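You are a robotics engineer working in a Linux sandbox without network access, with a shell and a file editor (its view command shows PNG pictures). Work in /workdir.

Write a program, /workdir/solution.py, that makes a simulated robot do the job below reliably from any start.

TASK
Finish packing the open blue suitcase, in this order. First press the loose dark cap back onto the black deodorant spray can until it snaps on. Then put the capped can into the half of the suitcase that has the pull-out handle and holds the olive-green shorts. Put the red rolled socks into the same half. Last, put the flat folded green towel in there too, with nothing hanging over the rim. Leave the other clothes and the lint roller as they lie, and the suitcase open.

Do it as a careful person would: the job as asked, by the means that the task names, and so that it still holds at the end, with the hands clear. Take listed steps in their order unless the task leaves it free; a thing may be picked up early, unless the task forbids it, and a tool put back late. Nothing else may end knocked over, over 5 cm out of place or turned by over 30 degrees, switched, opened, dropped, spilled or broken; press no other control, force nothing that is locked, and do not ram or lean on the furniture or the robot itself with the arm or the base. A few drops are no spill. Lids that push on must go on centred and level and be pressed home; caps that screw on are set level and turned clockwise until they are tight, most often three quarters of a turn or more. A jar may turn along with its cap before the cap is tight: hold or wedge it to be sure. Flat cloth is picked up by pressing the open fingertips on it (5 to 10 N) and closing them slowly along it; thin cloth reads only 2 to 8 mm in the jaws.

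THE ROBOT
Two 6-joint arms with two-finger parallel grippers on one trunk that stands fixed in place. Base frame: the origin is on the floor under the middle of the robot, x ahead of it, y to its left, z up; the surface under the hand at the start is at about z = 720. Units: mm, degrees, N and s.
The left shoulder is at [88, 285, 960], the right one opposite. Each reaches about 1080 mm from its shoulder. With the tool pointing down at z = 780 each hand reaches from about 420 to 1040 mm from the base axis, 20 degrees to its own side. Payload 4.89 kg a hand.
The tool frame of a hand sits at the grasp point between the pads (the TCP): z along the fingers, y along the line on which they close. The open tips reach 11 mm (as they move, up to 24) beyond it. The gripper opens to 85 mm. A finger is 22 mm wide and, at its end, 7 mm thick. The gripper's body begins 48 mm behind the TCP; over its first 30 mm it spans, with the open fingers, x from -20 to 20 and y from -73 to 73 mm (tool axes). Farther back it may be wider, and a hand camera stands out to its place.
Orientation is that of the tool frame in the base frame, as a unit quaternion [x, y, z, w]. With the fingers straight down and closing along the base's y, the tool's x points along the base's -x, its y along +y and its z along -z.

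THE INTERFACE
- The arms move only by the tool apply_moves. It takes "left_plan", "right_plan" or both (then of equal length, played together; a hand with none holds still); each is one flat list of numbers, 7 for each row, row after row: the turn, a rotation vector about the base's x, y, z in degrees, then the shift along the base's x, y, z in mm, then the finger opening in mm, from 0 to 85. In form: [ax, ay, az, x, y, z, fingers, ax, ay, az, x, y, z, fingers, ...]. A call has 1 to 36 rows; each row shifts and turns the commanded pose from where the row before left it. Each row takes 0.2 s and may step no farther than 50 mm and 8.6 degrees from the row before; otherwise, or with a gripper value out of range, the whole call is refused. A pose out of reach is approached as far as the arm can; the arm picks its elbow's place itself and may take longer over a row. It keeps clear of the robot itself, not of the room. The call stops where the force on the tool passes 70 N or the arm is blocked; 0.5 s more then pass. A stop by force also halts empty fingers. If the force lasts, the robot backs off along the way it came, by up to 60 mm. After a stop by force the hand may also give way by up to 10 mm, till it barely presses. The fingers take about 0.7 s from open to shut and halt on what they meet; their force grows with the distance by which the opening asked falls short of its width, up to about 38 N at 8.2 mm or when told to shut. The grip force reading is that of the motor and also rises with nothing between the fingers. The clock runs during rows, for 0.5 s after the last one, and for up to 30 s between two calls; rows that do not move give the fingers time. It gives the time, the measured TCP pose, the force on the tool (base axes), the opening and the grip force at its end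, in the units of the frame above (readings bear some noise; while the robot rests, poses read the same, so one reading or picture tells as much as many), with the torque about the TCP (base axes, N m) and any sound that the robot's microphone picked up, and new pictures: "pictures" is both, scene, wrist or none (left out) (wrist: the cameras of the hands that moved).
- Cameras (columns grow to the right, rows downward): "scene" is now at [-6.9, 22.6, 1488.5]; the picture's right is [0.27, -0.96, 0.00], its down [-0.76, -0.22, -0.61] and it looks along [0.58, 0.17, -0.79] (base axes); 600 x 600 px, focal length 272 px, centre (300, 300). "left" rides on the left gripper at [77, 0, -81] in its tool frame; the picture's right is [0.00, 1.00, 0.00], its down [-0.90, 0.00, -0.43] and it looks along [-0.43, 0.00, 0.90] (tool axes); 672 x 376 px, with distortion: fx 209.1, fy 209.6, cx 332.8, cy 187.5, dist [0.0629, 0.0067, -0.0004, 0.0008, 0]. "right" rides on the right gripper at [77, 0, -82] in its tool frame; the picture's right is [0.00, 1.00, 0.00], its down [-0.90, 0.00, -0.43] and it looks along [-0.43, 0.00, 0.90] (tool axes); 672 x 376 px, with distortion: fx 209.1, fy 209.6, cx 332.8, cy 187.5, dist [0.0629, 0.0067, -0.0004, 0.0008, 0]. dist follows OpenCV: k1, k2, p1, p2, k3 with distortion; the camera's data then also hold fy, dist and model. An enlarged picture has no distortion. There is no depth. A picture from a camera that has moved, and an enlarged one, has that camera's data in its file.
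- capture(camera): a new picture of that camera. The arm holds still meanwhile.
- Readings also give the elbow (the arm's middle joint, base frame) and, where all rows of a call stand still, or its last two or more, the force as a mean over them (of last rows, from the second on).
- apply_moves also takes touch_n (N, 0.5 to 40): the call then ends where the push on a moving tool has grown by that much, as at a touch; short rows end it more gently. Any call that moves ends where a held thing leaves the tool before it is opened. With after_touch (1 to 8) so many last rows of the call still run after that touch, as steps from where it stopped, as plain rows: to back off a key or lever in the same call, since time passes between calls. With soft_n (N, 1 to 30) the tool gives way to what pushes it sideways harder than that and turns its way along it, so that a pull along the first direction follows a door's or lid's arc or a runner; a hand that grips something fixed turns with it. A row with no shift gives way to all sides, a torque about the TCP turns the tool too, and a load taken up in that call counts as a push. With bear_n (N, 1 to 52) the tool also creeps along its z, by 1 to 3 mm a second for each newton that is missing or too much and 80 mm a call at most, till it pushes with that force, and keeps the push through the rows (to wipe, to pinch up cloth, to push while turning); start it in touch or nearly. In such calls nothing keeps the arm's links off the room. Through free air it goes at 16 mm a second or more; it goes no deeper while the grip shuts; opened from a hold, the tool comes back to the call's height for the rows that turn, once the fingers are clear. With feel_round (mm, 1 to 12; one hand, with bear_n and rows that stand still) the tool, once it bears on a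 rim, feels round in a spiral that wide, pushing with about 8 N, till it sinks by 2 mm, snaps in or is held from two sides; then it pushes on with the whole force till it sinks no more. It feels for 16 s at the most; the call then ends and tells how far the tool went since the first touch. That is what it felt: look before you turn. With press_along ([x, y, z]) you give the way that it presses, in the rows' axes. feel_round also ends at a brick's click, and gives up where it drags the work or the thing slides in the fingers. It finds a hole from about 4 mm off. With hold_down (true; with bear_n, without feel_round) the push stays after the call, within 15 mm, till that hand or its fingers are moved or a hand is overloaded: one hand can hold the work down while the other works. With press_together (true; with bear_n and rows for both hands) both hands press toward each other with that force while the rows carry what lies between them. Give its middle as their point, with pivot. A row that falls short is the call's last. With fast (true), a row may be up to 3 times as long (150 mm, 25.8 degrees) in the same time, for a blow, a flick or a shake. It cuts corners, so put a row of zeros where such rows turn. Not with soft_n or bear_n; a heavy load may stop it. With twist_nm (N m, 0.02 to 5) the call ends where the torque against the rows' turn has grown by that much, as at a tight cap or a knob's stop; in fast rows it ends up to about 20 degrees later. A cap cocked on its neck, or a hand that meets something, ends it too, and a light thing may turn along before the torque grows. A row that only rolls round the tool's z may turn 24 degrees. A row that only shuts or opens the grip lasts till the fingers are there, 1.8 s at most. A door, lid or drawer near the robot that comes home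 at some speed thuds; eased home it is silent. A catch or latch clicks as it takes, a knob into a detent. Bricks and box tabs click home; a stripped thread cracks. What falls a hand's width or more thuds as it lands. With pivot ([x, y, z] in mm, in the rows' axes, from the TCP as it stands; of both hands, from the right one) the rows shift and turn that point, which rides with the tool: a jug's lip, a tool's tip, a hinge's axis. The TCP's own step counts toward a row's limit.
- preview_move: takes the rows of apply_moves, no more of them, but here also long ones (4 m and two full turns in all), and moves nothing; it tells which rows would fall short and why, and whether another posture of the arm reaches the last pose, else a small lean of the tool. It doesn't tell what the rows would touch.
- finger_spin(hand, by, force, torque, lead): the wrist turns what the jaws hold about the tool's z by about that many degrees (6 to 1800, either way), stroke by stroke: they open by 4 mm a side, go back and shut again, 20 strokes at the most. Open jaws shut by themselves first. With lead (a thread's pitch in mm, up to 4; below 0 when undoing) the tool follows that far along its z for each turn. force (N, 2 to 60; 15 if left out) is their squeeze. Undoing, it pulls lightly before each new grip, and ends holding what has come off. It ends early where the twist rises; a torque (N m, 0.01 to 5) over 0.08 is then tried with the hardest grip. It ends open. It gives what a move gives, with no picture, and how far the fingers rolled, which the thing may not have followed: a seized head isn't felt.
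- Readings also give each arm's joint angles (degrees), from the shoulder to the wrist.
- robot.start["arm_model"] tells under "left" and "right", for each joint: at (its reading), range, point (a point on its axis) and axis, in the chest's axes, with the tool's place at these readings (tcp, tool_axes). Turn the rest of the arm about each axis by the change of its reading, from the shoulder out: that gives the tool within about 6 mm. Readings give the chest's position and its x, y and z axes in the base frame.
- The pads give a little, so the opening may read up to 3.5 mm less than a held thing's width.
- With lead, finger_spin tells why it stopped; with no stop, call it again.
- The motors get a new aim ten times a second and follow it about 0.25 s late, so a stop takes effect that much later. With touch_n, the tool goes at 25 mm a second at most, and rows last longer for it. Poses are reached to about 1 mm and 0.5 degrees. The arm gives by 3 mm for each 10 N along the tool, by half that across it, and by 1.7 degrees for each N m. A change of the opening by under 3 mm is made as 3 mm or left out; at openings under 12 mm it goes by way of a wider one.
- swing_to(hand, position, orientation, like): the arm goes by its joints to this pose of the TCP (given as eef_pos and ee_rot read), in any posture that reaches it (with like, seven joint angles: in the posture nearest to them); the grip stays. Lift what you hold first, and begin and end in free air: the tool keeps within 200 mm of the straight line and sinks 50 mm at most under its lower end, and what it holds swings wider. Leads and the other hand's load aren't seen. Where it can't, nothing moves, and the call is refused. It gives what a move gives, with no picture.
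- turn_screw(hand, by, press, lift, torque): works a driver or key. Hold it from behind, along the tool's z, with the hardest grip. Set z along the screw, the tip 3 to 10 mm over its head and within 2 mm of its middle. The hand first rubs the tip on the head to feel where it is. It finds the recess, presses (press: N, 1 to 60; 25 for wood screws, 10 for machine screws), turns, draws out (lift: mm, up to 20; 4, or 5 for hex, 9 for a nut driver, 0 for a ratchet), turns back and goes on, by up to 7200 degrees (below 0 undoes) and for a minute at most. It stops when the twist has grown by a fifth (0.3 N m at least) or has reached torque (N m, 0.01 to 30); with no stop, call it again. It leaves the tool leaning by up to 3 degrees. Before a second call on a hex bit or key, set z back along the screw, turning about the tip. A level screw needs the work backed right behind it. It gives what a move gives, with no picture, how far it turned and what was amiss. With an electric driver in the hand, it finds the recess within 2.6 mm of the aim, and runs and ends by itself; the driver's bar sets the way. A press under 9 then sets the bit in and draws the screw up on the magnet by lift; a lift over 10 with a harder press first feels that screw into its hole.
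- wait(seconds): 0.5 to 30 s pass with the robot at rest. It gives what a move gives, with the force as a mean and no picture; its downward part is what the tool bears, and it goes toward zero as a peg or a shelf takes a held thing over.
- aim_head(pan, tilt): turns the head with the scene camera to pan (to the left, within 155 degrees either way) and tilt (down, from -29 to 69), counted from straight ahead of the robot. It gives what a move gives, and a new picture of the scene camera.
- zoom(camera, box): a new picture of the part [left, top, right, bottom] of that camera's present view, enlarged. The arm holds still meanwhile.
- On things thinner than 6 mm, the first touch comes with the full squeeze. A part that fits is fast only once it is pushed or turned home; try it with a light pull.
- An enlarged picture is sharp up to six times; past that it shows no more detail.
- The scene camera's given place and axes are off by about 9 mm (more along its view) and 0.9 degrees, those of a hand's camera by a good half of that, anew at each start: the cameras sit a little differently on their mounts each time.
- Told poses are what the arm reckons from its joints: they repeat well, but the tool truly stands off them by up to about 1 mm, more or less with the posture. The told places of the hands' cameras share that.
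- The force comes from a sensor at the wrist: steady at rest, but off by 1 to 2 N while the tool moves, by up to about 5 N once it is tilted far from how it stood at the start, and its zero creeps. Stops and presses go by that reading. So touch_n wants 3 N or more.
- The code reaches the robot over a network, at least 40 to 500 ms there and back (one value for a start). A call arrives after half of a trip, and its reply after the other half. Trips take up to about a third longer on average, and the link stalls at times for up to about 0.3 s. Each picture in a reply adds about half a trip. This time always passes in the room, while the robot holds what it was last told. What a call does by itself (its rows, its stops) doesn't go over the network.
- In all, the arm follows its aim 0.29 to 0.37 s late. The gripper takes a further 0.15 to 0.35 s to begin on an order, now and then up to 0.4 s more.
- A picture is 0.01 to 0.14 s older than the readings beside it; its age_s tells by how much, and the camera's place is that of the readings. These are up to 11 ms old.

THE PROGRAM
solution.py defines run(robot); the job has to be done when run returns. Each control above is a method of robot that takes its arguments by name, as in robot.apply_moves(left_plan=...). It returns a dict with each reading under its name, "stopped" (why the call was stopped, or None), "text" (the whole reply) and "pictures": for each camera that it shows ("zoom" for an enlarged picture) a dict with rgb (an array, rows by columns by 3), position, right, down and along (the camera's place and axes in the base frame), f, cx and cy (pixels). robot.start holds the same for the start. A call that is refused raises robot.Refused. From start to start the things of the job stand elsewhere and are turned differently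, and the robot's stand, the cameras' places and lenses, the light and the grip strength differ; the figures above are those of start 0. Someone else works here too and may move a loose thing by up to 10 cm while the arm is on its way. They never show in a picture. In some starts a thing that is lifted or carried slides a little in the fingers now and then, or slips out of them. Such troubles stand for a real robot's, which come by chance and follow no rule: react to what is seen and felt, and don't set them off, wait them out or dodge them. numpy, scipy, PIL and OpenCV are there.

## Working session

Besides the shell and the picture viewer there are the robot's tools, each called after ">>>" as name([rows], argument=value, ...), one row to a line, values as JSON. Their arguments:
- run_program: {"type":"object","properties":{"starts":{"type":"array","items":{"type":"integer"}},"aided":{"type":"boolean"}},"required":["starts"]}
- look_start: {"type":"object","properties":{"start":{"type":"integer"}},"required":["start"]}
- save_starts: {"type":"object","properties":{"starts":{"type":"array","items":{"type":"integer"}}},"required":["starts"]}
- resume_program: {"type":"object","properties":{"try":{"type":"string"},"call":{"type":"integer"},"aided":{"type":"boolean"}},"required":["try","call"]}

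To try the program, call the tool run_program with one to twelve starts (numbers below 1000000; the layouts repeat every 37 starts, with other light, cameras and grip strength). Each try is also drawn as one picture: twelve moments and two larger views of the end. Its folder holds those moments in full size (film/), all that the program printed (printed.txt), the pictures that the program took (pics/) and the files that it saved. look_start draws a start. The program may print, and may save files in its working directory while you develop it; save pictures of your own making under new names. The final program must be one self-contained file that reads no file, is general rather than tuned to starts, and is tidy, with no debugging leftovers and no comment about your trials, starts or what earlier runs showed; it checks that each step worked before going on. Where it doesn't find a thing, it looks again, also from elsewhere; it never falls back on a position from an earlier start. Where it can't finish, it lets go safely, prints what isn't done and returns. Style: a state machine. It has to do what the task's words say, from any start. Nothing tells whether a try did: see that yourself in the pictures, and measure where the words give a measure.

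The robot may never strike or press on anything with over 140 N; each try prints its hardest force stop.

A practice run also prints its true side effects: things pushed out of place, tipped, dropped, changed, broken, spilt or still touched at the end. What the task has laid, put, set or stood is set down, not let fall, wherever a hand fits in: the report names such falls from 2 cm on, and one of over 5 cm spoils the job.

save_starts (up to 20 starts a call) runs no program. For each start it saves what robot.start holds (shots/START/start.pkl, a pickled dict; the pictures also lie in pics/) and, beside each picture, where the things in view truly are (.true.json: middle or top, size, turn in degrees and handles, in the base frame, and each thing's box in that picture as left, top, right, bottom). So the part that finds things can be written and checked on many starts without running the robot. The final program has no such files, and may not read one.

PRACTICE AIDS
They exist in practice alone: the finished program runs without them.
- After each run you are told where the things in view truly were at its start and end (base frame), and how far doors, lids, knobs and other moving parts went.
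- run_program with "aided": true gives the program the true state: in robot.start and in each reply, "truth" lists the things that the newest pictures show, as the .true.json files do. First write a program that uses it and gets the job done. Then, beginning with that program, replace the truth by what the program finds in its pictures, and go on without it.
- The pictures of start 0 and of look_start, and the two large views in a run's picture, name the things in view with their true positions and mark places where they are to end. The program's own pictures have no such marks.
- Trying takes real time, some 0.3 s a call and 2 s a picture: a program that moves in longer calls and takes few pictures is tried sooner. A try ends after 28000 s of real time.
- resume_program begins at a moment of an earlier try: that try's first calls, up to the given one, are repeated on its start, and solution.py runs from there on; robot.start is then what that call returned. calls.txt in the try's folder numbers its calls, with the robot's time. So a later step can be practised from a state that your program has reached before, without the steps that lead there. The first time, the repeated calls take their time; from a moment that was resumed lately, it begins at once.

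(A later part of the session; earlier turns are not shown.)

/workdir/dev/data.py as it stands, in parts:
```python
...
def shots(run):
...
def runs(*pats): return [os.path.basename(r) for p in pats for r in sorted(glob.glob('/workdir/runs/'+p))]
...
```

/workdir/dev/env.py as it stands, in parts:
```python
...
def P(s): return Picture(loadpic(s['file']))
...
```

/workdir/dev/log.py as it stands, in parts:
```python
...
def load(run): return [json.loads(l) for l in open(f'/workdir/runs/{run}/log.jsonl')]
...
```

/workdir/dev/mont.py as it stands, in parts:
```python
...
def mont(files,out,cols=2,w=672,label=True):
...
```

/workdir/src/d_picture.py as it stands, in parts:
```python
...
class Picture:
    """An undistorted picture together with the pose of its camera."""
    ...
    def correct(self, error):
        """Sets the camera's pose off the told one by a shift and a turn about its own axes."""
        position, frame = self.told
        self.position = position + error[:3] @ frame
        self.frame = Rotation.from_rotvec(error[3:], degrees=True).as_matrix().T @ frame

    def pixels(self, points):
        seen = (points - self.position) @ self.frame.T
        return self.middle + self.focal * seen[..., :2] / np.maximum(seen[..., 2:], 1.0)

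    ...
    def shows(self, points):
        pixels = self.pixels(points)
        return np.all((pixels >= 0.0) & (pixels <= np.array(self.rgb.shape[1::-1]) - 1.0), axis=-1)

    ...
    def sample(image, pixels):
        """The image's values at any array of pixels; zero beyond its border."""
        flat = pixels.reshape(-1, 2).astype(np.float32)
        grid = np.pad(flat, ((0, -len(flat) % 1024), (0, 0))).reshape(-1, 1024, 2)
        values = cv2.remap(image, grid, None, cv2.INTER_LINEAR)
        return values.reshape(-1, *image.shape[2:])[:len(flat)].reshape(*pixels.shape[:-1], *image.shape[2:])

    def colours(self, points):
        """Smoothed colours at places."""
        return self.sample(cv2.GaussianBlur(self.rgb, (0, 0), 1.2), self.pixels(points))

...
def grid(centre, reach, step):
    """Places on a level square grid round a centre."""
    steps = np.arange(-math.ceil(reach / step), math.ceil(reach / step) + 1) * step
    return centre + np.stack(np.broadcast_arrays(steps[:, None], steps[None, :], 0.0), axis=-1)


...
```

```bash
cd /workdir; cat dev/job0.py dev/eyes_truth.py dev/job1.py dev/logwrap.py dev/env.py dev/data.py dev/log.py
```

```text
import enum
class State(enum.Enum):
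    SURVEY = enum.auto(); TAKE_CAP = enum.auto(); MOVE_CAN = enum.auto(); SEAT_CAP = enum.auto()
    TAKE_CAN = enum.auto(); LAY_CAN = enum.auto(); TAKE_SOCKS = enum.auto(); LAY_SOCKS = enum.auto()
    TAKE_TOWEL = enum.auto(); LAY_TOWEL = enum.auto(); INSPECT = enum.auto(); DONE = enum.auto()

BACK = {State.SEAT_CAP: State.TAKE_CAP, State.MOVE_CAN: State.TAKE_CAP, State.LAY_CAN: State.TAKE_CAN, State.LAY_SOCKS: State.TAKE_SOCKS, State.LAY_TOWEL: State.TAKE_TOWEL}

class Job:
    def __init__(self, robot):
        self.link = Link(robot)
        self.left, self.right = Arm(self.link, "left"), Arm(self.link, "right")
        self.eyes = Eyes(self.link)
        self.arm = self.right

    def run(self):
        state, fails = State.SURVEY, 0
        while state is not State.DONE and fails < 5:
            try:
                state = getattr(self, state.name.lower())()
            except (Slipped, Failed) as e:
                fails += 1
                self.link.call('capture', camera=self.arm.name); self.link.call('wait', seconds=2); self.link.call('capture', camera=self.arm.name)
                if 'upright' in str(e): fails = 5
                self.arm.let_go(min(85, self.arm.width + 15))
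                self.arm.park()
                self.eyes.find_half()
                state = BACK.get(state, state)
        for arm in (self.left, self.right): arm.park()
        print('end', state, self.link.readings['t'])

    def use(self, arm):
        if arm is not self.arm: self.arm.park()
        self.arm = arm

    def can_posts(self):
        c = self.can.centre
        return [(c, RADIUS, TABLE_Z + BODY_HEIGHT + 8), (c, COLLAR_RADIUS, TABLE_Z + BARE_HEIGHT)]

    def look_over(self, arm, place, z, side):
        arm.travel(at_height(place - 77.0 * heading(side), z), tool_axes(side), height=min(z, TABLE_Z + 235))

    def survey(self):
        self.left.park(); self.right.park()
        self.half = self.eyes.find_half()
        self.can, self.cap = self.eyes.find('can'), self.eyes.find('cap')
        self.link.call('zoom', camera='scene', box=[int(v) for v in np.tile(proj(self.link.readings['pictures']['scene'], (self.can.centre + self.cap.centre) / 2)[:2], 2) + [-75, -75, 75, 75]])
        self.eyes.shot('left')
        self.right.travel(self.half.point(60, 0, 1150), tool_axes(180)); self.eyes.shot('right')
        for side in (270, 180, 90):
            self.look_over(self.right, self.can.centre, 975, side)
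            self.can = self.eyes.refind('can', self.can, self.right, 90)
        return State.TAKE_CAP

    def close_in(self, name, plan, span=110):
        for _ in range(5):
            arm, hover, axes = plan()
            self.use(arm)
            arm.travel(hover, axes)
            old = getattr(self, name)
            new = self.eyes.refind(name, old, arm, span)
            setattr(self, name, new)
            if apart(old.centre, new.centre) < 8: return
            print('moved', name, old.centre, new.centre, self.link.readings['t'])
        raise Failed('keeps moving')

    def top_grasp(self, place, opening, sides, posts, arms):
        return max(((min(clearance(arm.shape(place, tool_axes(s), opening), self.half, posts), arm.ease(place, tool_axes(s)), arm.ease(at_height(place, 960), tool_axes(s))), s, arm)
                    for arm in arms for s in sides), key=lambda t: t[0])

    def take_cap(self):
        self.cap = self.eyes.find('cap')
        def plan():
            gap, side, arm = self.top_grasp(at_height(self.cap.centre, 746), 62, range(0, 360, 5), self.can_posts(), [self.right])
            self.gap, self.side = gap, side
            arm.opening = 62.0
            return arm, at_height(self.cap.centre, 920), tool_axes(side)
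        self.close_in('cap', plan)
        self.can = self.eyes.thing('can'); plan()
        print('cap gap', round(self.gap, 1), self.side)
        if self.gap < 3 and apart(self.cap.centre, self.can.centre) < 100: return State.MOVE_CAN
        arm = self.arm
        arm.settle(at_height(self.cap.centre, 900), tool_axes(self.side))
        if arm.feel_to(at_height(self.cap.centre, 800), 4): raise Failed('touch')
        cap = self.eyes.refind('cap', self.cap, arm, 50)
        if apart(cap.centre, self.cap.centre) > 5: raise Failed('cap moved late')
        if arm.feel_to(at_height(self.cap.centre, 746), 4): raise Failed('touch')
        self.eyes.shot(arm.name)
        arm.fingers(42)
        if not 43 < arm.width < 52: raise Failed('no cap')
        arm.holding = ('cap', 43.5); self.rise = arm.place[2] - TABLE_Z
        self.eyes.shot(arm.name, arm.place, 45)
        arm.go(at_height(arm.place, 930), step=25)
        self.eyes.shot(arm.name, arm.place, 45)
        return State.SEAT_CAP

    def move_can(self):
        goal = self.cap.centre + 110 * unit(at_height(self.can.centre - self.cap.centre, 0))
        def plan():
            gap, side, arm = self.top_grasp(at_height(self.can.centre, 838), 75, range(0, 360, 15), [], [self.right])
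            arm.opening = 75.0
            return arm, at_height(self.can.centre, 940), tool_axes(side)
        self.close_in('can', plan)
        arm = self.arm
        arm.settle(at_height(self.can.centre, 910), arm.axes)
        if arm.feel_to(at_height(self.can.centre, 838), 4): raise Failed('touch')
        arm.fingers(40); arm.holding = ('can', 42); self.eyes.shot(arm.name)
        arm.follow([(at_height(arm.place, 846), None), (at_height(goal, 846), None)], 10)
        arm.feel_to(at_height(goal, 830), 4, 3)
        arm.let_go(75); arm.go(at_height(goal, 930))
        self.can = self.eyes.refind('can', Thing(at_height(goal, 797), UP), arm)
        return State.TAKE_CAP

    def seat_cap(self):
        arm = self.arm
        self.close_in('can', lambda: (arm, at_height(self.can.centre - 77 * heading(self.side), 950), tool_axes(self.side)), 80)
        seat = TABLE_Z + BODY_HEIGHT + self.rise
        arm.go(at_height(self.can.centre, 930)); arm.settle(at_height(self.can.centre, seat + 45), tool_axes(self.side))
        self.eyes.shot(arm.name, arm.place, 50)
        f0 = self.link.call('wait', seconds=1.0)[arm.name + '_contact_force'][2]
        touched = arm.feel_to(at_height(self.can.centre, seat - 12), 3.5, 4)
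        print('seat', touched, round(arm.place[2] - seat, 1))
        self.eyes.shot(arm.name, arm.place, 50)
        self.link.heard.clear()
        for force in (15, 32, 50):
            arm.bear(force, 8)
            if any('snap' in h for h in self.link.heard): break
        print('press', force, self.link.heard, round(arm.place[2] - seat, 1))
        z = arm.place[2]; goal = arm.place + 8 * UP
        arm.go(goal, step=6); arm.go(goal, step=6)
        f1 = self.link.call('wait', seconds=1.0)[arm.name + '_contact_force'][2]
        print('pull', f0, f1, round(arm.place[2] - z, 1))
        arm.feel_to(at_height(arm.place, z - 8), 3.5, 2)
        arm.let_go(70); arm.go(at_height(arm.place, 980))
        self.can = self.eyes.refind('can', self.can, arm)
        return State.TAKE_CAN

    def can_bed(self, arm):
        q = self.half.point(180, -10, 770)
        return max(((min(3 * clearance(arm.shape(q, tool_axes(a, -25), 70), self.half), arm.ease(q, tool_axes(a, -25)), arm.ease(q + 130 * UP, tool_axes(a, -25))), a) for a in (90, 270)))

    def take_can(self):
        self.can = self.eyes.find('can')
        def plan():
            p = at_height(self.can.centre, 805)
            score, side, arm = max(((min(2 * clearance(arm.shape(p, tool_axes(a, 65), 85), self.half), arm.ease(p, tool_axes(a, 65)), arm.ease(p + 150 * UP, tool_axes(a, 65)), arm.ease(p + 150 * UP - 60 * heading(a), tool_axes(a, 65)), self.can_bed(arm)[0] + 25), a, arm)
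                                    for arm in (self.left, self.right) for a in range(0, 360, 10)), key=lambda t: t[0])
            self.side = side; arm.opening = OPEN
            print('can grasp', arm.name, side, round(score))
            return arm, p + 150 * UP - 60 * heading(side), tool_axes(side, 65)
        self.close_in('can', plan)
        arm = self.arm; p = at_height(self.can.centre, 805)
        arm.go(p + 60 * UP - 60 * heading(self.side))
        can = self.eyes.refind('can', self.can, arm)
        if apart(can.centre, self.can.centre) > 8: raise Failed('can moved late')
        if arm.feel_to(p, 4): raise Failed('touch')
        arm.fingers(38)
        if not 43 < arm.width < 52: raise Failed('no can')
        arm.holding = ('can', 42)
        self.eyes.shot(arm.name)
        arm.go(at_height(arm.place, 960), step=25)
        self.eyes.shot(arm.name)
        return State.LAY_CAN

    def lay_can(self):
        arm = self.arm; axes = tool_axes(self.can_bed(arm)[1], -25); q = self.half.point(180, -10, 770)
        arm.follow([(at_height(q, 960), axes), (at_height(q, 850), None)], 30)
        self.eyes.shot(arm.name)
        t = arm.feel_to(at_height(q, 755), 4); print('can down', t, arm.place[2])
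        arm.let_go(70); arm.go(at_height(arm.place, 920)); self.eyes.shot(arm.name)
        return State.TAKE_SOCKS

    def take_socks(self):
        self.socks = self.eyes.find('socks')
        def plan():
            a = azimuth(self.socks.axis); p = self.socks.centre
            gap, side, arm = self.top_grasp(p, 80, (a, a + 180), [], [self.left, self.right])
            self.gap, self.side = gap, side; arm.opening = 80.0
            return arm, at_height(p, 900), tool_axes(side)
        self.close_in('socks', plan)
        plan(); arm = self.arm; print('socks', arm.name, round(self.gap), round(self.side))
        arm.go(at_height(self.socks.centre, 870), tool_axes(self.side))
        if arm.feel_to(self.socks.centre, 5): raise Failed('touch')
        self.eyes.shot(arm.name)
        arm.fingers(40)
        if arm.width < 44: raise Failed('no socks')
        arm.holding = ('socks', 42)
        arm.go(at_height(arm.place, 920), step=25); self.eyes.shot(arm.name)
        return State.LAY_SOCKS

    def lay_socks(self):
        arm = self.arm; q = self.half.point(185, 118, 775)
        gap, side, _ = self.top_grasp(q, 72, range(0, 360, 15), [], [arm]); print('socks bed', round(gap), side)
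        arm.travel(at_height(q, 850), tool_axes(side), 920, 30)
        t = arm.feel_to(at_height(q, 755), 4); print('socks down', t, arm.place[2])
        arm.let_go(72); arm.go(at_height(arm.place, 930)); self.eyes.shot(arm.name)
        return State.TAKE_TOWEL

    def take_towel(self):
        self.use(self.left); arm = self.left
        self.towel = self.eyes.find('towel'); arm.opening = 56.0
        self.close_in('towel', lambda: (arm, at_height(self.towel.centre + [70, 0, 0], 1050), tool_axes(180)), 200)
        def pose():
            out = self.towel.axis * np.sign(self.towel.axis[1])
            return out, at_height(self.towel.centre + 132 * out, 730), turned(np.cross(out, UP), -9) @ tool_axes(azimuth(out) + 90)
        self.close_in('towel', lambda: (arm, pose()[1] + 110 * UP, pose()[2]), 200)
        out, p, axes = pose()
        arm.go(p + 35 * UP, axes)
        arm.feel_to(p, 4, 3)
        arm.bear(9, 4, list(range(52, -1, -4)) + [0] * 4)
        self.link.call('wait', seconds=0.8)
        print('towel width', arm.width)
        self.eyes.shot(arm.name)
        if arm.width < 6.3: raise Failed('thin')
        arm.holding = ('towel', 1.5)
        arm.follow([(at_height(p - 25 * out, 850), None), (at_height(self.towel.centre, 1150), tool_axes(180))], 25)
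        print('towel width', arm.width)
        self.eyes.shot(arm.name); self.eyes.shot('scene')
        return State.LAY_TOWEL

    def lay_towel(self):
        arm = self.arm; h = self.half; x = 40
        far = turned(heading(200), 25) @ tool_axes(180)
        if far[1, 2] > 0: far = turned(heading(200), -25) @ tool_axes(180)
        arm.follow([(h.point(x, 400, 1180), None), (h.point(x, -115, 1160), far)], 35)
        self.eyes.shot('scene', h.point(0, 0), 400)
        arm.follow([(h.point(x, -125, 1062), None), (h.point(x, -80, 1000), None), (h.point(x, 20, 888), tool_axes(180)), (h.point(x, 122, 785), None)], 15)
        arm.let_go(45); arm.go(at_height(arm.place, 950))
        return State.INSPECT

    def inspect(self):
        self.left.travel(self.half.point(60, 60, 1100), tool_axes(180)); self.eyes.shot('left')
        self.left.park(); self.right.park()
        self.eyes.shot('scene', self.half.point(0, 0), 400)
        return State.DONE


def run(robot):
    Job(robot).run()


NAMES = {"can": "deodorant can", "cap": "lid", "socks": "clean rolled socks", "towel": "folded towel"}
def proj(pic, P):
    d = np.asarray(P, float) - pic['position']; z = d @ pic['along']
    return pic['cx'] + pic['f'] * (d @ pic['right']) / z, pic['cy'] + pic['f'] * (d @ pic['down']) / z, z
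class Eyes:
    def __init__(s, link): s.link = link; s.known = {}; s.learn(link.readings)
    def learn(s, r):
        s.now = {t['name']: t for t in r.get('truth', [])}; s.known.update(s.now)
    def thing(s, name):
        if name == 'cap' and 'lid' not in s.known: return Thing(at_height(np.array(s.known['suitcase']['centre']) + [-161, 244, 0], 741), UP)
        t = s.known[NAMES[name]]; c = np.array(t['centre'], float)
        if 'corners' in t:
            q = np.array(t['corners'], float); e = [q[1] - q[0] + q[2] - q[3], q[2] - q[1] + q[3] - q[0]]
            a = max(e, key=np.linalg.norm)
            return Thing(at_height(q.mean(0), c[2]), heading(azimuth(a)))
        if t['tilt'] > 20: raise Failed(f'{name} is not upright: {t}')
        return Thing(c, UP)
    def shot(s, cam, at=None, span=None):
        r = s.link.call('capture', camera=cam); s.learn(r)
        if at is not None:
            pic = r['pictures'][cam]; u, v, z = proj(pic, at); h = pic['f'] * span / z; H, W = pic['rgb'].shape[:2]
            box = [int(max(0, u - h)), int(max(0, v - h)), int(min(W, u + h)), int(min(H, v + h))]
            if box[2] > box[0] + 10 and box[3] > box[1] + 10: s.link.call('zoom', camera=cam, box=box)
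    def find_half(s):
        c = s.known['suitcase']['centre']
        s.shot('scene', np.array(c) + [0, 100, 0], 480)
        return Half(np.array([c[0] - 1.5, c[1] - 13.0, 0.0]), 0.0)
    def find(s, name):
        s.shot('scene'); t = s.thing(name); return t
    def refind(s, name, thing, arm, span=110):
        s.shot(arm.name, thing.centre, span)
        return s.thing(name)


import enum
class State(enum.Enum):
    SURVEY = enum.auto()
class Job:
    def __init__(self, robot):
        self.link = Link(robot)
        self.left, self.right = Arm(self.link, "left"), Arm(self.link, "right")
        self.head, self.hand = HeadCamera(self.link, 'scene'), HandCamera(self.link, self.left)
        self.T = {t['name']: t for t in robot.start['truth']}
    def survey(self):
        self.left.park(); self.right.park()
        c = at_height(np.array(self.T['suitcase']['centre']) + [-1.5, -13, 0], 0); half = Half(c, 0.)
        pic = self.head.picture(np.array([480., 0, 780]), 520)
        sc, can = matches(pic, BARE_CAN, np.array([480., 100, 797]), 500)[0]
        seen = can
        can = self.hand.calibrate(can); self.head.learn(seen.centre, can.centre)
        print(sc, can.centre - self.T['deodorant can']['centre'])
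        cap = at_height(c + [-160, 257, 0], 741.5)
        for h, back in ((250, 0), (200, 77)):
            self.left.travel(*self.hand.pose_over(cap, h + 20, 100, back)); pic = self.hand.picture(cap, 110)
            print([(round(s, 2), (t.centre - cap).round(1).tolist()) for s, t in matches(pic, CAP, cap, 100)[:2]])
        for along, across, side in ((0, 150, 90), (-150, 100, 90), (150, 100, 90), (-120, 60, 180)):
            self.left.travel(*self.hand.pose_over(half.point(along, across), 360 if along == 0 else 270, side))
            self.hand.picture(half.point(along, across - 130), 420)
        open('err.json', 'w').write(str(self.hand.error.tolist()))
        self.left.park(); self.hand.picture(np.array([400, 600, 720.]), 2000)
        self.head.picture(half.point(0, -100), 450)
def run(robot):
    Job(robot).survey()


import json as _json, traceback as _tb
class _Logged:
    def __init__(s, robot):
        s.r = robot; s.start = robot.start; s.Refused = robot.Refused; s.n = 0; s.f = open('log.jsonl', 'w'); s.put('start', {}, robot.start)
    def put(s, name, kw, r):
        d = {k: v for k, v in r.items() if k not in ('pictures', 'text', 'arm_model')}
        d.update(n=s.n, call=name, kw={k: (v if not k.endswith('plan') else len(v) // 7) for k, v in kw.items()}, pics=list(r.get('pictures') or {}),
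                 heard=[l for l in r['text'].splitlines() if l.startswith('heard')], state=STATE[0])
        s.f.write(_json.dumps(d, default=lambda o: np.asarray(o).tolist()) + '\n'); s.f.flush()
    def __getattr__(s, name):
        def f(**kw):
            r = getattr(s.r, name)(**kw); s.n += 1; s.put(name, kw, r); return r
        return f
STATE = ['']
_run = run
def run(robot):
    for name in dir(Job):
        fn = getattr(Job, name)
        if name.upper() in State.__members__:
            def wrap(fn=fn, name=name):
                def g(self):
                    STATE[0] = name
                    try: return fn(self)
                    except Exception as e:
                        print('  !', name, self.link.readings['t'], type(e).__name__, str(e)[:200]); raise
                return g
            setattr(Job, name, wrap())
    _run(_Logged(robot))
import sys; sys.path.insert(0,'/workdir/dev')
from data import shots,runs,loadpic
from mont import mont
import os,glob,json,time
for _n in sorted(glob.glob('/workdir/src/[a-e]_*.py')): exec(compile(open(_n).read(),_n,'exec'))
def P(s): return Picture(loadpic(s['file']))
def draw(pic,outline,col=(0,255,0),im=None,gamma=0.7):
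    im=(255*(pic.rgb[:,:,::-1]/255)**gamma).astype(np.uint8).copy() if im is None else im
    for p,w in zip(pic.pixels(outline[0]).reshape(-1,2),outline[2].ravel()):
        if w>0 and abs(p).max()<5000: cv2.circle(im,(int(round(p[0]*4)),int(round(p[1]*4))),4,col,-1,cv2.LINE_AA,2)
    return im
import json,glob,os,sys,cv2,numpy as np
sys.path.insert(0,'/workdir/dev')
from pic import load as loadpic
from log import load as loadlog
SHORT={'deodorant can':'can','lid':'cap','clean rolled socks':'socks','folded towel':'towel'}
def shots(run):
    files=[f for f in sorted(glob.glob(f'/workdir/runs/{run}/pics/*.png'),key=lambda f:int(os.path.basename(f).split('_')[0])) if not os.path.basename(f).startswith('000')]
    out=[];known={};i=0;read={}
    for d in loadlog(run):
        for t in d.get('truth') or []: known[SHORT.get(t['name'],t['name'])]=t
        if 't' in d: read=d
        if d['call']=='start': continue
        for p in d['pics']:
            if i>=len(files): break
            f=files[i];i+=1
            assert f.endswith(p+'.png'),(f,p,d['n'])
            out.append(dict(n=d['n'],state=d['state'],cam=d['kw'].get('camera',p),zoom=p=='zoom',file=f,truth=dict(known),read=read,run=run))
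    return out
def runs(*pats): return [os.path.basename(r) for p in pats for r in sorted(glob.glob('/workdir/runs/'+p))]
if __name__=='__main__':
    for k,s in enumerate(shots(sys.argv[1])): print(k,s['n'],s['state'],s['cam'],'Z' if s['zoom'] else '',end=' | ')
import sys,json
def load(run): return [json.loads(l) for l in open(f'/workdir/runs/{run}/log.jsonl')]
SHORT={'deodorant can':'can','lid':'cap','clean rolled socks':'socks','folded towel':'towel'}
def show(run,a=0,b=999,hand=None,names=('can','cap')):
    for d in load(run):
        if not a<=d['n']<=b: continue
        kw=d['kw']; h=hand or ('left' if 'left_plan' in kw or kw.get('camera')=='left' else 'right')
        T=' '.join(f"{SHORT[t['name']]}{[int(v) for v in t['centre']]}t{t.get('tilt','')}" for t in d.get('truth') or [] if SHORT.get(t['name']) in names)
        if d['call'] in('zoom','capture'): print(d['n'],d['call'],kw['camera'],*d['heard'],T); continue
        print(d['n'],d['t'],d['state'],d['call'][:7],' '.join(f'{k[:6]}={v}' for k,v in kw.items()),d.get(h+'_eef_pos'),'F',d.get(h+'_contact_force'),'w',d.get(h+'_gripper_width'),d.get(h+'_grasp_force'),(d.get('stopped') or '')[:60],*d['heard'],T)
if __name__=='__main__':
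    a=sys.argv; show(a[1],int(a[2]),int(a[3]),a[4] if len(a)>4 and a[4]!='-' else None,a[5].split(',') if len(a)>5 else ('can','cap'))
```

View /workdir/start0/pics/000_scene.png

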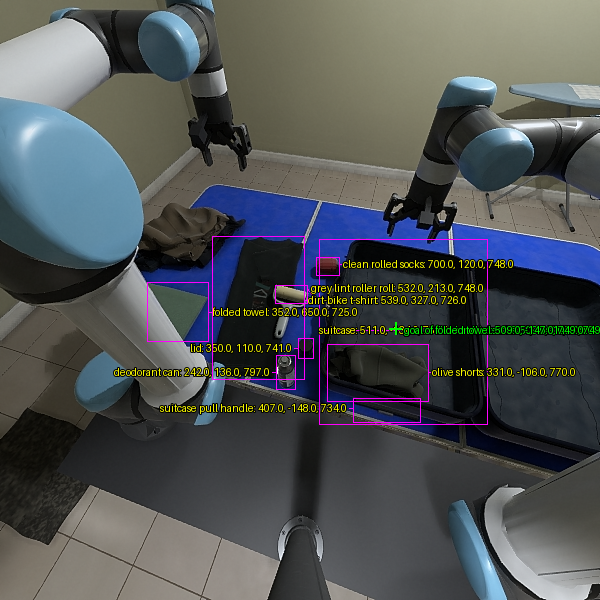

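```bash
cd /workdir; cat tmp/t4.py; cat dev/mont.py dev/pic.py; python3 dev/data.py 014_start3; echo; ls runs; cat shots/0/pics/000_scene.true.json | head -c 3500
```

```text
exec(open('/workdir/dev/env.py').read())
def loop(inset,n=64):
    a=HALF_SIZE/2-CORNER_RADIUS; r=CORNER_RADIUS-inset; pts=[];dirs=[]
    for k,(sx,sy) in enumerate(((1,1),(-1,1),(-1,-1),(1,-1))):
        c=np.array([sx*a[0],sy*a[1],0]); nx=np.array([(-1,1),(-1,-1),(1,-1),(1,1)][k]+(0,))*np.append(a,0)
        for t in (15,45,75): pts.append(c+r*heading(90*k+t)); dirs.append(heading(90*k+t+90))
        for s in np.linspace(0.04,.96,12): pts.append(c+s*(nx-c)+r*heading(90*k+90)); dirs.append(heading(90*k+180))
    return np.array(pts),np.array(dirs)
if __name__=='__main__':
  ims=[]
  for r in runs('010_start0','012_start2'):
    S=shots(r); s=S[1]; pic=P(s); can=np.array(s['truth']['can']['centre'])
    m=matches(pic,BARE_CAN,can,40)[0][1]; pic.position+=can-m.centre
    c=at_height(np.array(s['truth']['suitcase']['centre'])+[-1.5,-13,0],0); im=None
    for inset,z,col in ((0,840,(0,255,0)),(14,840,(0,255,255)),(14,746,(0,0,255)),(0,720,(255,0,255))):
        p,d=loop(inset)
        for dy in (0,-406): im=draw(pic,(p+c+[0,dy,z],d,np.ones(len(p))),col,im,.55)
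    ims.append(cv2.resize(im[100:520,150:600],None,fx=2,fy=2,interpolation=cv2.INTER_CUBIC))
  mont(ims,'/workdir/tmp/m.png',2,900)
import sys,cv2,numpy as np
def mont(files,out,cols=2,w=672,label=True):
    ims=[]
    for f in files:
        im=cv2.imread(f) if isinstance(f,str) else f
        im=cv2.resize(im,(w,int(im.shape[0]*w/im.shape[1])),interpolation=cv2.INTER_AREA if im.shape[1]>w else cv2.INTER_CUBIC)
        if label and isinstance(f,str): cv2.putText(im,f.split('/')[-1],(4,14),0,0.45,(0,255,255),1)
        ims.append(im)
    rows=[]
    for k in range(0,len(ims),cols):
        r=ims[k:k+cols]; hh=max(i.shape[0] for i in r)
        r=[np.pad(i,((0,hh-i.shape[0]),(0,0),(0,0))) for i in r]
        r=np.hstack(r); rows.append(np.pad(r,((0,0),(0,cols*w-r.shape[1]),(0,0))))
    cv2.imwrite(out,np.vstack(rows))
if __name__=='__main__':
    mont(sys.argv[3:],'/workdir/tmp/m.png',int(sys.argv[1]),int(sys.argv[2]))
import json,cv2,numpy as np
def load(f):
    f=f[:-4] if f.endswith('.png') else f
    d=json.load(open(f+'.json'))
    for k in ('position','right','down','along','dist'):
        if k in d: d[k]=np.array(d[k],float)
    d['rgb']=cv2.imread(f+'.png')[:,:,::-1].copy()
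    return d
def project(pic,P):
    d=np.asarray(P,float)-pic['position']; z=d@pic['along']; x=d@pic['right']/z; y=d@pic['down']/z
    if 'dist' in pic:
        k1,k2,p1,p2,k3=pic['dist']; r=x*x+y*y; g=1+r*(k1+r*(k2+r*k3))
        x,y=x*g+2*p1*x*y+p2*(r+2*x*x),y*g+p1*(r+2*y*y)+2*p2*x*y
    return np.stack([pic['cx']+pic['f']*x,pic['cy']+pic.get('fy',pic['f'])*y],-1)
def top(pic,x0,x1,y0,y1,z,res=1.,grid=50,gamma=1.):
    xs=np.arange(x1,x0,-res); ys=np.arange(y1,y0,-res)
    P=np.stack(np.broadcast_arrays(xs[:,None],ys[None],z),-1)
    uv=project(pic,P).astype(np.float32)
    im=cv2.remap(pic['rgb'],uv[...,0]-.5,uv[...,1]-.5,cv2.INTER_LINEAR)[:,:,::-1].copy()
    im=(255*(im/255.)**gamma).astype(np.uint8)
    if grid:
        for x in range(int(np.ceil(x0/grid)*grid),int(x1),grid):
            r=int((x1-x)/res); cv2.putText(im,str(x),(0,r+4),0,.35,(0,255,255))
            for y in range(int(np.ceil(y0/grid)*grid),int(y1),grid):
                c=int((y1-y)/res); cv2.circle(im,(c,r),1,(0,255,255),-1)
        for y in range(int(np.ceil(y0/grid)*grid),int(y1),grid): cv2.putText(im,str(y),(int((y1-y)/res)-10,10),0,.35,(0,255,255))
    return im
0 3 survey scene Z | 1 5 survey left Z | 2 7 survey left Z | 3 9 survey left Z | 4 11 survey left Z | 5 13 survey left Z | 6 15 survey left Z | 7 17 survey left Z | 8 19 survey left Z | 9 21 survey left Z | 10 23 survey left Z | 11 25 survey left Z | 12 27 survey left Z | 13 28 survey scene  | 14 29 survey scene Z | 
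003_start0
004_start0
005_start0
006_start0
007_start0
008_start0
009_start0
009_start12
009_start13
009_start28
009_start36
010_start0
010_start1
010_start12
010_start13
010_start2
010_start3
011_start1
012_start1
012_start12
012_start13
012_start2
012_start28
012_start3
012_start36
012_start4
012_start5
012_start6
013_start1
014_start13
014_start3
014_start36
014_start6
{"time_s": 0.0, "things": [{"name": "deodorant can", "centre": [242.0, 136.0, 797.0], "size": [48.0, 48.0, 154.0], "yaw": -142.0, "tilt": 0, "foot_top_z": [720.0, 874.0], "box": [276, 355, 295, 389]}, {"name": "suitcase", "centre": [511.0, -134.0, 780.0], "size": [426.0, 557.0, 120.0], "yaw": -90.0, "tilt": 0, "foot_top_z": [720.0, 840.0], "box": [319, 239, 487, 424]}, {"name": "clean rolled socks", "centre": [700.0, 120.0, 748.0], "corners": [[735.0, 94.0, 745.0], [717.0, 160.0, 745.0], [665.0, 146.0, 751.0], [683.0, 80.0, 751.0]], "top_z": 775.0, "box": [316, 257, 339, 275]}, {"name": "folded towel", "centre": [352.0, 650.0, 725.0], "corners": [[453.0, 503.0, 723.0], [457.0, 801.0, 723.0], [246.0, 798.0, 723.0], [244.0, 498.0, 723.0]], "top_z": 731.0, "own_corners": [[457.0, 801.0, 723.0], [449.0, 799.0, 729.0], [450.0, 501.0, 728.0], [453.0, 503.0, 723.0]], "lies_open": 0.53, "box": [147, 282, 208, 341]}, {"name": "baggage label", "centre": [528.0, 67.0, 816.0], "corners": [[568.0, 69.0, 798.0], [568.0, 69.0, 798.0], [497.0, 66.0, 794.0], [497.0, 66.0, 794.0]], "top_z": 836.0, "own_corners": [[497.0, 66.0, 794.0], [568.0, 69.0, 798.0], [537.0, 67.0, 829.0], [514.0, 67.0, 835.0]], "lies_open": 0.24}, {"name": "suitcase pull handle", "centre": [407.0, -148.0, 734.0], "handles": [[235.0, -147.0, 734.0]], "moves": "slides", "axis": [-1.0, 0.0, 0.0], "now": 0.0, "shut_open": [0.0, 400.0], "box": [353, 398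, 420, 422]}, {"name": "olive shorts", "centre": [331.0, -106.0, 770.0], "corners": [[388.0, -233.0, 767.0], [373.0, 26.0, 747.0], [261.0, 22.0, 775.0], [253.0, -226.0, 753.0]], "top_z": 816.0, "own_corners": [[258.0, 11.0, 792.0], [258.0, -207.0, 756.0], [416.0, -184.0, 747.0], [373.0, 26.0, 747.0]], "lies_open": 0.27, "neck": [374.0, -105.0, 747.0], "box": [327, 344, 428, 401]}, {"name": "back left castor", "centre": [802.0, 11.0, 754.0], "moves": "turns", "axis": [1.0, 0.0, 0.0], "pivot": [786.0, 13.0, 754.0], "now": 2.2, "shut_open": [0.0, 360.0]}, {"name": "back left wheel", "centre": [822.0, 1.0, 754.0], "moves": "turns", "axis": [0.0, -0.04, 1.0], "pivot": [822.0, 1.0, 754.0], "now": -0.0, "shut_open": [0.0, 360.0]}, {"name": "lid", "centre": [350.0, 110.0, 741.0], "size": [48.0, 48.0, 43.0], "yaw": -90.0, "tilt": 0, "foot_top_z": [720.0, 763.0], "box": [298, 338, 313, 358]}, {"name": "dirt-bike t-shirt", "centre": [539.0, 327.0, 726.0], "corners": [[815.0, 246.0, 730.0], [772.0, 493.0, 731.0], [204.0, 366.0, 733.0], [235.0, 174.0, 734.0]], "top_z": 741.0, "own_corners": [[229.0, 272.0, 731.0], [228.0, 269.0, 727.0], [728.0, 295.0, 725.0], [708.0, 422.0, 732.0]], "lies_open": 0.51, "neck": [808.0, 373.0, 722.0], "box": [212, 236, 304, 379]}, {"name": "grey lint roller roll", "centre": [532.0, 213.0, 748.0], "moves": "turns", "axis": [0.07, -0.99, -0.13], "pivot": [532.0, 213.0, 748.0], "now": -0.7, "shut_open": [0.0, 360.0], "box": [275, 285, 307, 303]}]}
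```

```bash
cd /workdir; cat > tmp/t5.py <<'E'
exec(open('/workdir/tmp/t4.py').read().split("if __name__")[0])
def topview(pic,x0,x1,y0,y1,z,res=1.,gamma=.55,grid=50):
    xs=np.arange(x1,x0,-res); ys=np.arange(y1,y0,-res)
    Pp=np.stack(np.broadcast_arrays(xs[:,None],ys[None],z),-1).astype(float)
    im=pic.sample(pic.rgb,pic.pixels(Pp))[:,:,::-1]
    im=(255*(im/255.)**gamma).astype(np.uint8).copy()
    if grid:
        for x in range(int(np.ceil(x0/grid)*grid),int(x1),grid):
            r=int((x1-x)/res); cv2.putText(im,str(x),(0,r+4),0,.35,(0,255,255))
            for y in range(int(np.ceil(y0/grid)*grid),int(y1),grid):
                c=int((y1-y)/res); cv2.circle(im,(c,r),1,(0,255,255),-1)
        for y in range(int(np.ceil(y0/grid)*grid),int(y1),grid): cv2.putText(im,str(y),(int((y1-y)/res)-10,10),0,.35,(0,255,255))
    return im
if __name__=='__main__':
    r='014_start3'; S=shots(r); err=np.array(json.load(open(f'/workdir/runs/{r}/err.json')))
    c=np.array(S[0]['truth']['suitcase']['centre']); print(c,err)
    ims=[]
    for k in (8,9,10,11):
        pic=P(S[k]); pic.correct(err); print(pic.position, pic.rgb.shape)
        ims.append(topview(pic,c[0]-340,c[0]+340,c[1]-320,c[1]+330,840))
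    mont(ims,'/workdir/tmp/m.png',2,650)
E
python3 tmp/t5.py
```

```text
[ 561. -184.  780.] [ 0.51150395 -0.10584795 -0.23364181  0.18590503  0.0102341  -0.06244157]
[ 559.61248964  -45.40490133 1200.36345364] (378, 672, 3)
[ 410.3118712   -95.10464557 1110.16509045] (378, 672, 3)
[ 696.60877767  -92.99929242 1108.76814279] (378, 672, 3)
[ 439.00460382 -136.18786121 1111.06416756] (378, 672, 3)
```

View /workdir/tmp/m.png

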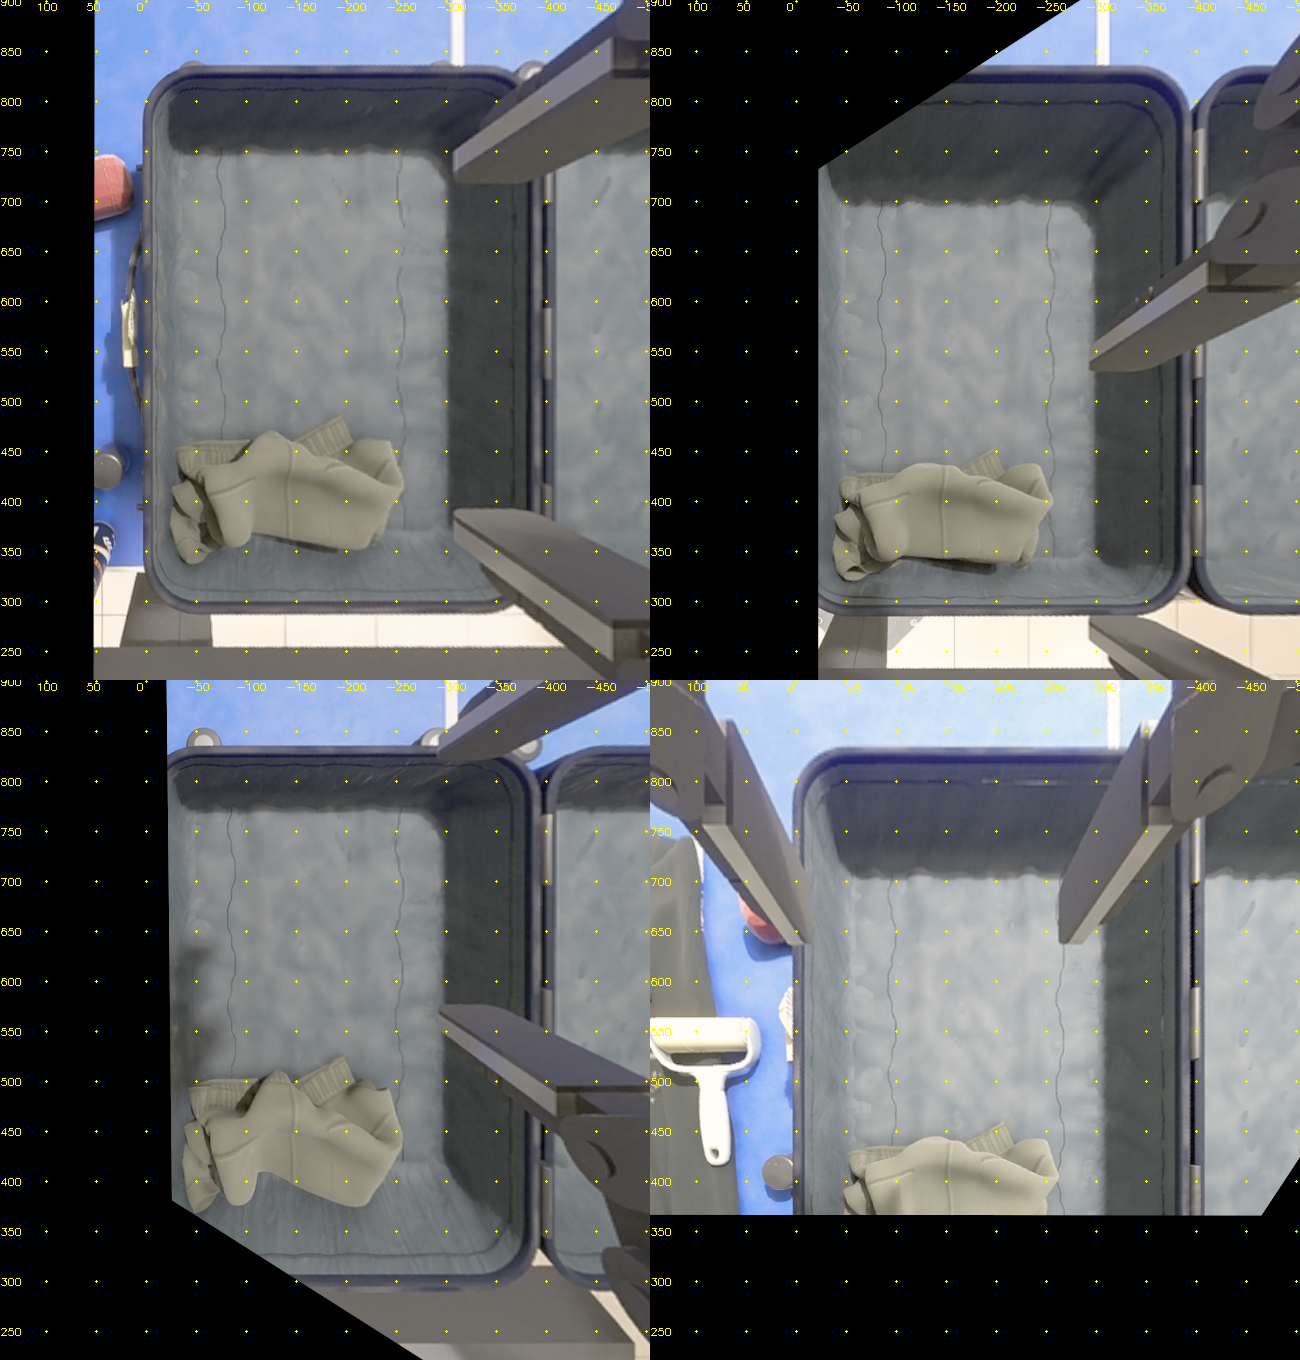

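```bash
cd /workdir; cat > tmp/t6.py <<'E'
exec(open('/workdir/dev/env.py').read())
import pickle
def feat(c):
    c=np.median(c.reshape(-1,3),axis=0); l=np.log(c+4); return [c.mean(), l[0]-l[1], l[2]-l[1]]
rows={}
def add(tag,pic,suit,names):
    o=np.array(suit)-[511,-134,780]
    for n in names:
        p,r={'towel':((330,560,728),30),'socks':((700,120,750),15),'shorts':((340,-110,780),25),'shirt':((680,330,730),40),'table':((880,200,720),30),'lining':((560,-150,746),60),'heap':((640,720,750),40)}[n]
        g=grid(np.array(p)+o,r,4.)
        if pic.shows(g).all(): rows.setdefault((tag,n),[]).append(feat(pic.colours(g)))
for k in range(37):
    T=json.load(open(f'/workdir/shots/{k}/pics/000_scene.true.json'))['things']; suit=[t for t in T if t['name']=='suitcase'][0]['centre']
    pic=Picture(loadpic(f'/workdir/shots/{k}/pics/000_scene.png')); add('scene0',pic,suit,['socks','shorts','shirt','table','lining'])
for r in runs('010_start0','012_*'):
    S=shots(r)
    for s in S:
        if not s['zoom'] : continue
        st=s['state']; suit=S[0]['truth']['suitcase']['centre']
        if st=='survey' and s['cam']=='scene': add('scene',P(s),suit,['towel','socks','shorts','shirt','table','lining','heap'])
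        if st=='take_towel' and s['cam']=='left': add('hand',P(s),suit,['towel','shirt','heap'])
        if st=='take_socks' and s['cam']!='scene': add('hand',P(s),suit,['socks'])
for k,v in sorted(rows.items()):
    v=np.array(v); print(k,len(v),*[f'{n} {np.percentile(v[:,i],0):.2f} {np.median(v[:,i]):.2f} {np.percentile(v[:,i],100):.2f} |' for i,n in enumerate(('V','r/g','b/g'))])
E
python3 tmp/t6.py; python3 dev/data.py 012_start2 | tr '|' '\n' | awk '{printf "%s:%s:%s%s ", $1,$3,$4,$5}'
```

```text
('hand', 'shirt') 10 V 21.64 48.03 87.30 | r/g -0.05 0.00 0.11 | b/g -0.12 -0.08 -0.05 |
('hand', 'socks') 10 V 68.33 83.38 156.06 | r/g 0.77 0.84 0.95 | b/g -0.14 -0.09 -0.07 |
('hand', 'towel') 20 V 84.05 106.80 191.88 | r/g -0.22 -0.17 -0.05 | b/g -0.28 -0.22 -0.18 |
('scene', 'lining') 11 V 53.98 74.15 120.27 | r/g -0.11 -0.07 -0.03 | b/g 0.02 0.04 0.09 |
('scene', 'shirt') 11 V 24.42 33.74 60.05 | r/g -0.11 -0.05 -0.02 | b/g -0.12 -0.07 -0.05 |
('scene', 'shorts') 11 V 36.71 53.60 82.57 | r/g -0.03 0.01 0.05 | b/g -0.23 -0.20 -0.16 |
('scene', 'socks') 11 V 22.17 65.03 144.96 | r/g 0.56 0.79 0.91 | b/g -0.10 -0.05 0.08 |
('scene', 'table') 11 V 90.23 116.33 168.06 | r/g -0.62 -0.53 -0.36 | b/g 0.53 0.83 0.91 |
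('scene0', 'lining') 37 V 48.95 65.29 98.13 | r/g -0.11 -0.07 -0.03 | b/g 0.00 0.05 0.09 |
('scene0', 'shirt') 37 V 21.22 29.85 48.89 | r/g -0.12 -0.05 -0.01 | b/g -0.14 -0.09 -0.05 |
('scene0', 'shorts') 37 V 14.88 42.18 64.92 | r/g -0.03 0.01 0.08 | b/g -0.36 -0.21 -0.15 |
('scene0', 'socks') 37 V 22.42 61.99 117.25 | r/g 0.48 0.82 0.96 | b/g -0.11 -0.06 0.17 |
('scene0', 'table') 37 V 82.06 106.58 150.46 | r/g -0.60 -0.52 -0.35 | b/g 0.71 0.84 0.93 |
0:survey:scene 1:survey:sceneZ 2:survey:scene 3:survey:scene 4:survey:sceneZ 5:survey:left 6:survey:right 7:survey:right 8:survey:rightZ 9:survey:right 10:survey:rightZ 11:survey:right 12:survey:rightZ 13:take_cap:scene 14:take_cap:right 15:take_cap:rightZ 16:take_cap:right 17:take_cap:rightZ 18:take_cap:right 19:take_cap:right 20:take_cap:rightZ 21:take_cap:right 22:take_cap:rightZ 23:seat_cap:right 24:seat_cap:rightZ 25:seat_cap:right 26:seat_cap:rightZ 27:seat_cap:right 28:seat_cap:rightZ 29:seat_cap:right 30:seat_cap:rightZ 31:take_can:scene 32:take_can:right 33:take_can:rightZ 34:take_can:right 35:take_can:rightZ 36:take_can:right 37:take_can:right 38:lay_can:right 39:lay_can:right 40:take_socks:scene 41:take_socks:left 42:take_socks:leftZ 43:take_socks:left 44:take_socks:left 45:lay_socks:left 46:take_towel:scene 47:take_towel:left 48:take_towel:leftZ 49:take_towel:left 50:take_towel:leftZ 51:take_towel:left 52:take_towel:left 53:take_towel:scene 54:lay_towel:scene 55:lay_towel:sceneZ 56:inspect:left 57:inspect:scene 58:inspect:sceneZ :: 
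```

```bash
cd /workdir; cat > tmp/t7.py <<'E'
exec(open('/workdir/dev/env.py').read())
fs=[]
for r in ('012_start2','012_start28'):
    S=shots(r); fs+= [S[k]['file'] for k in (48,50,42)]
S=shots('014_start3'); fs+=[S[0]['file'],S[12]['file'],S[13]['file']]
mont(fs,'/workdir/tmp/m.png',3,520)
E
python3 tmp/t7.py
```

```text
(no output)
```

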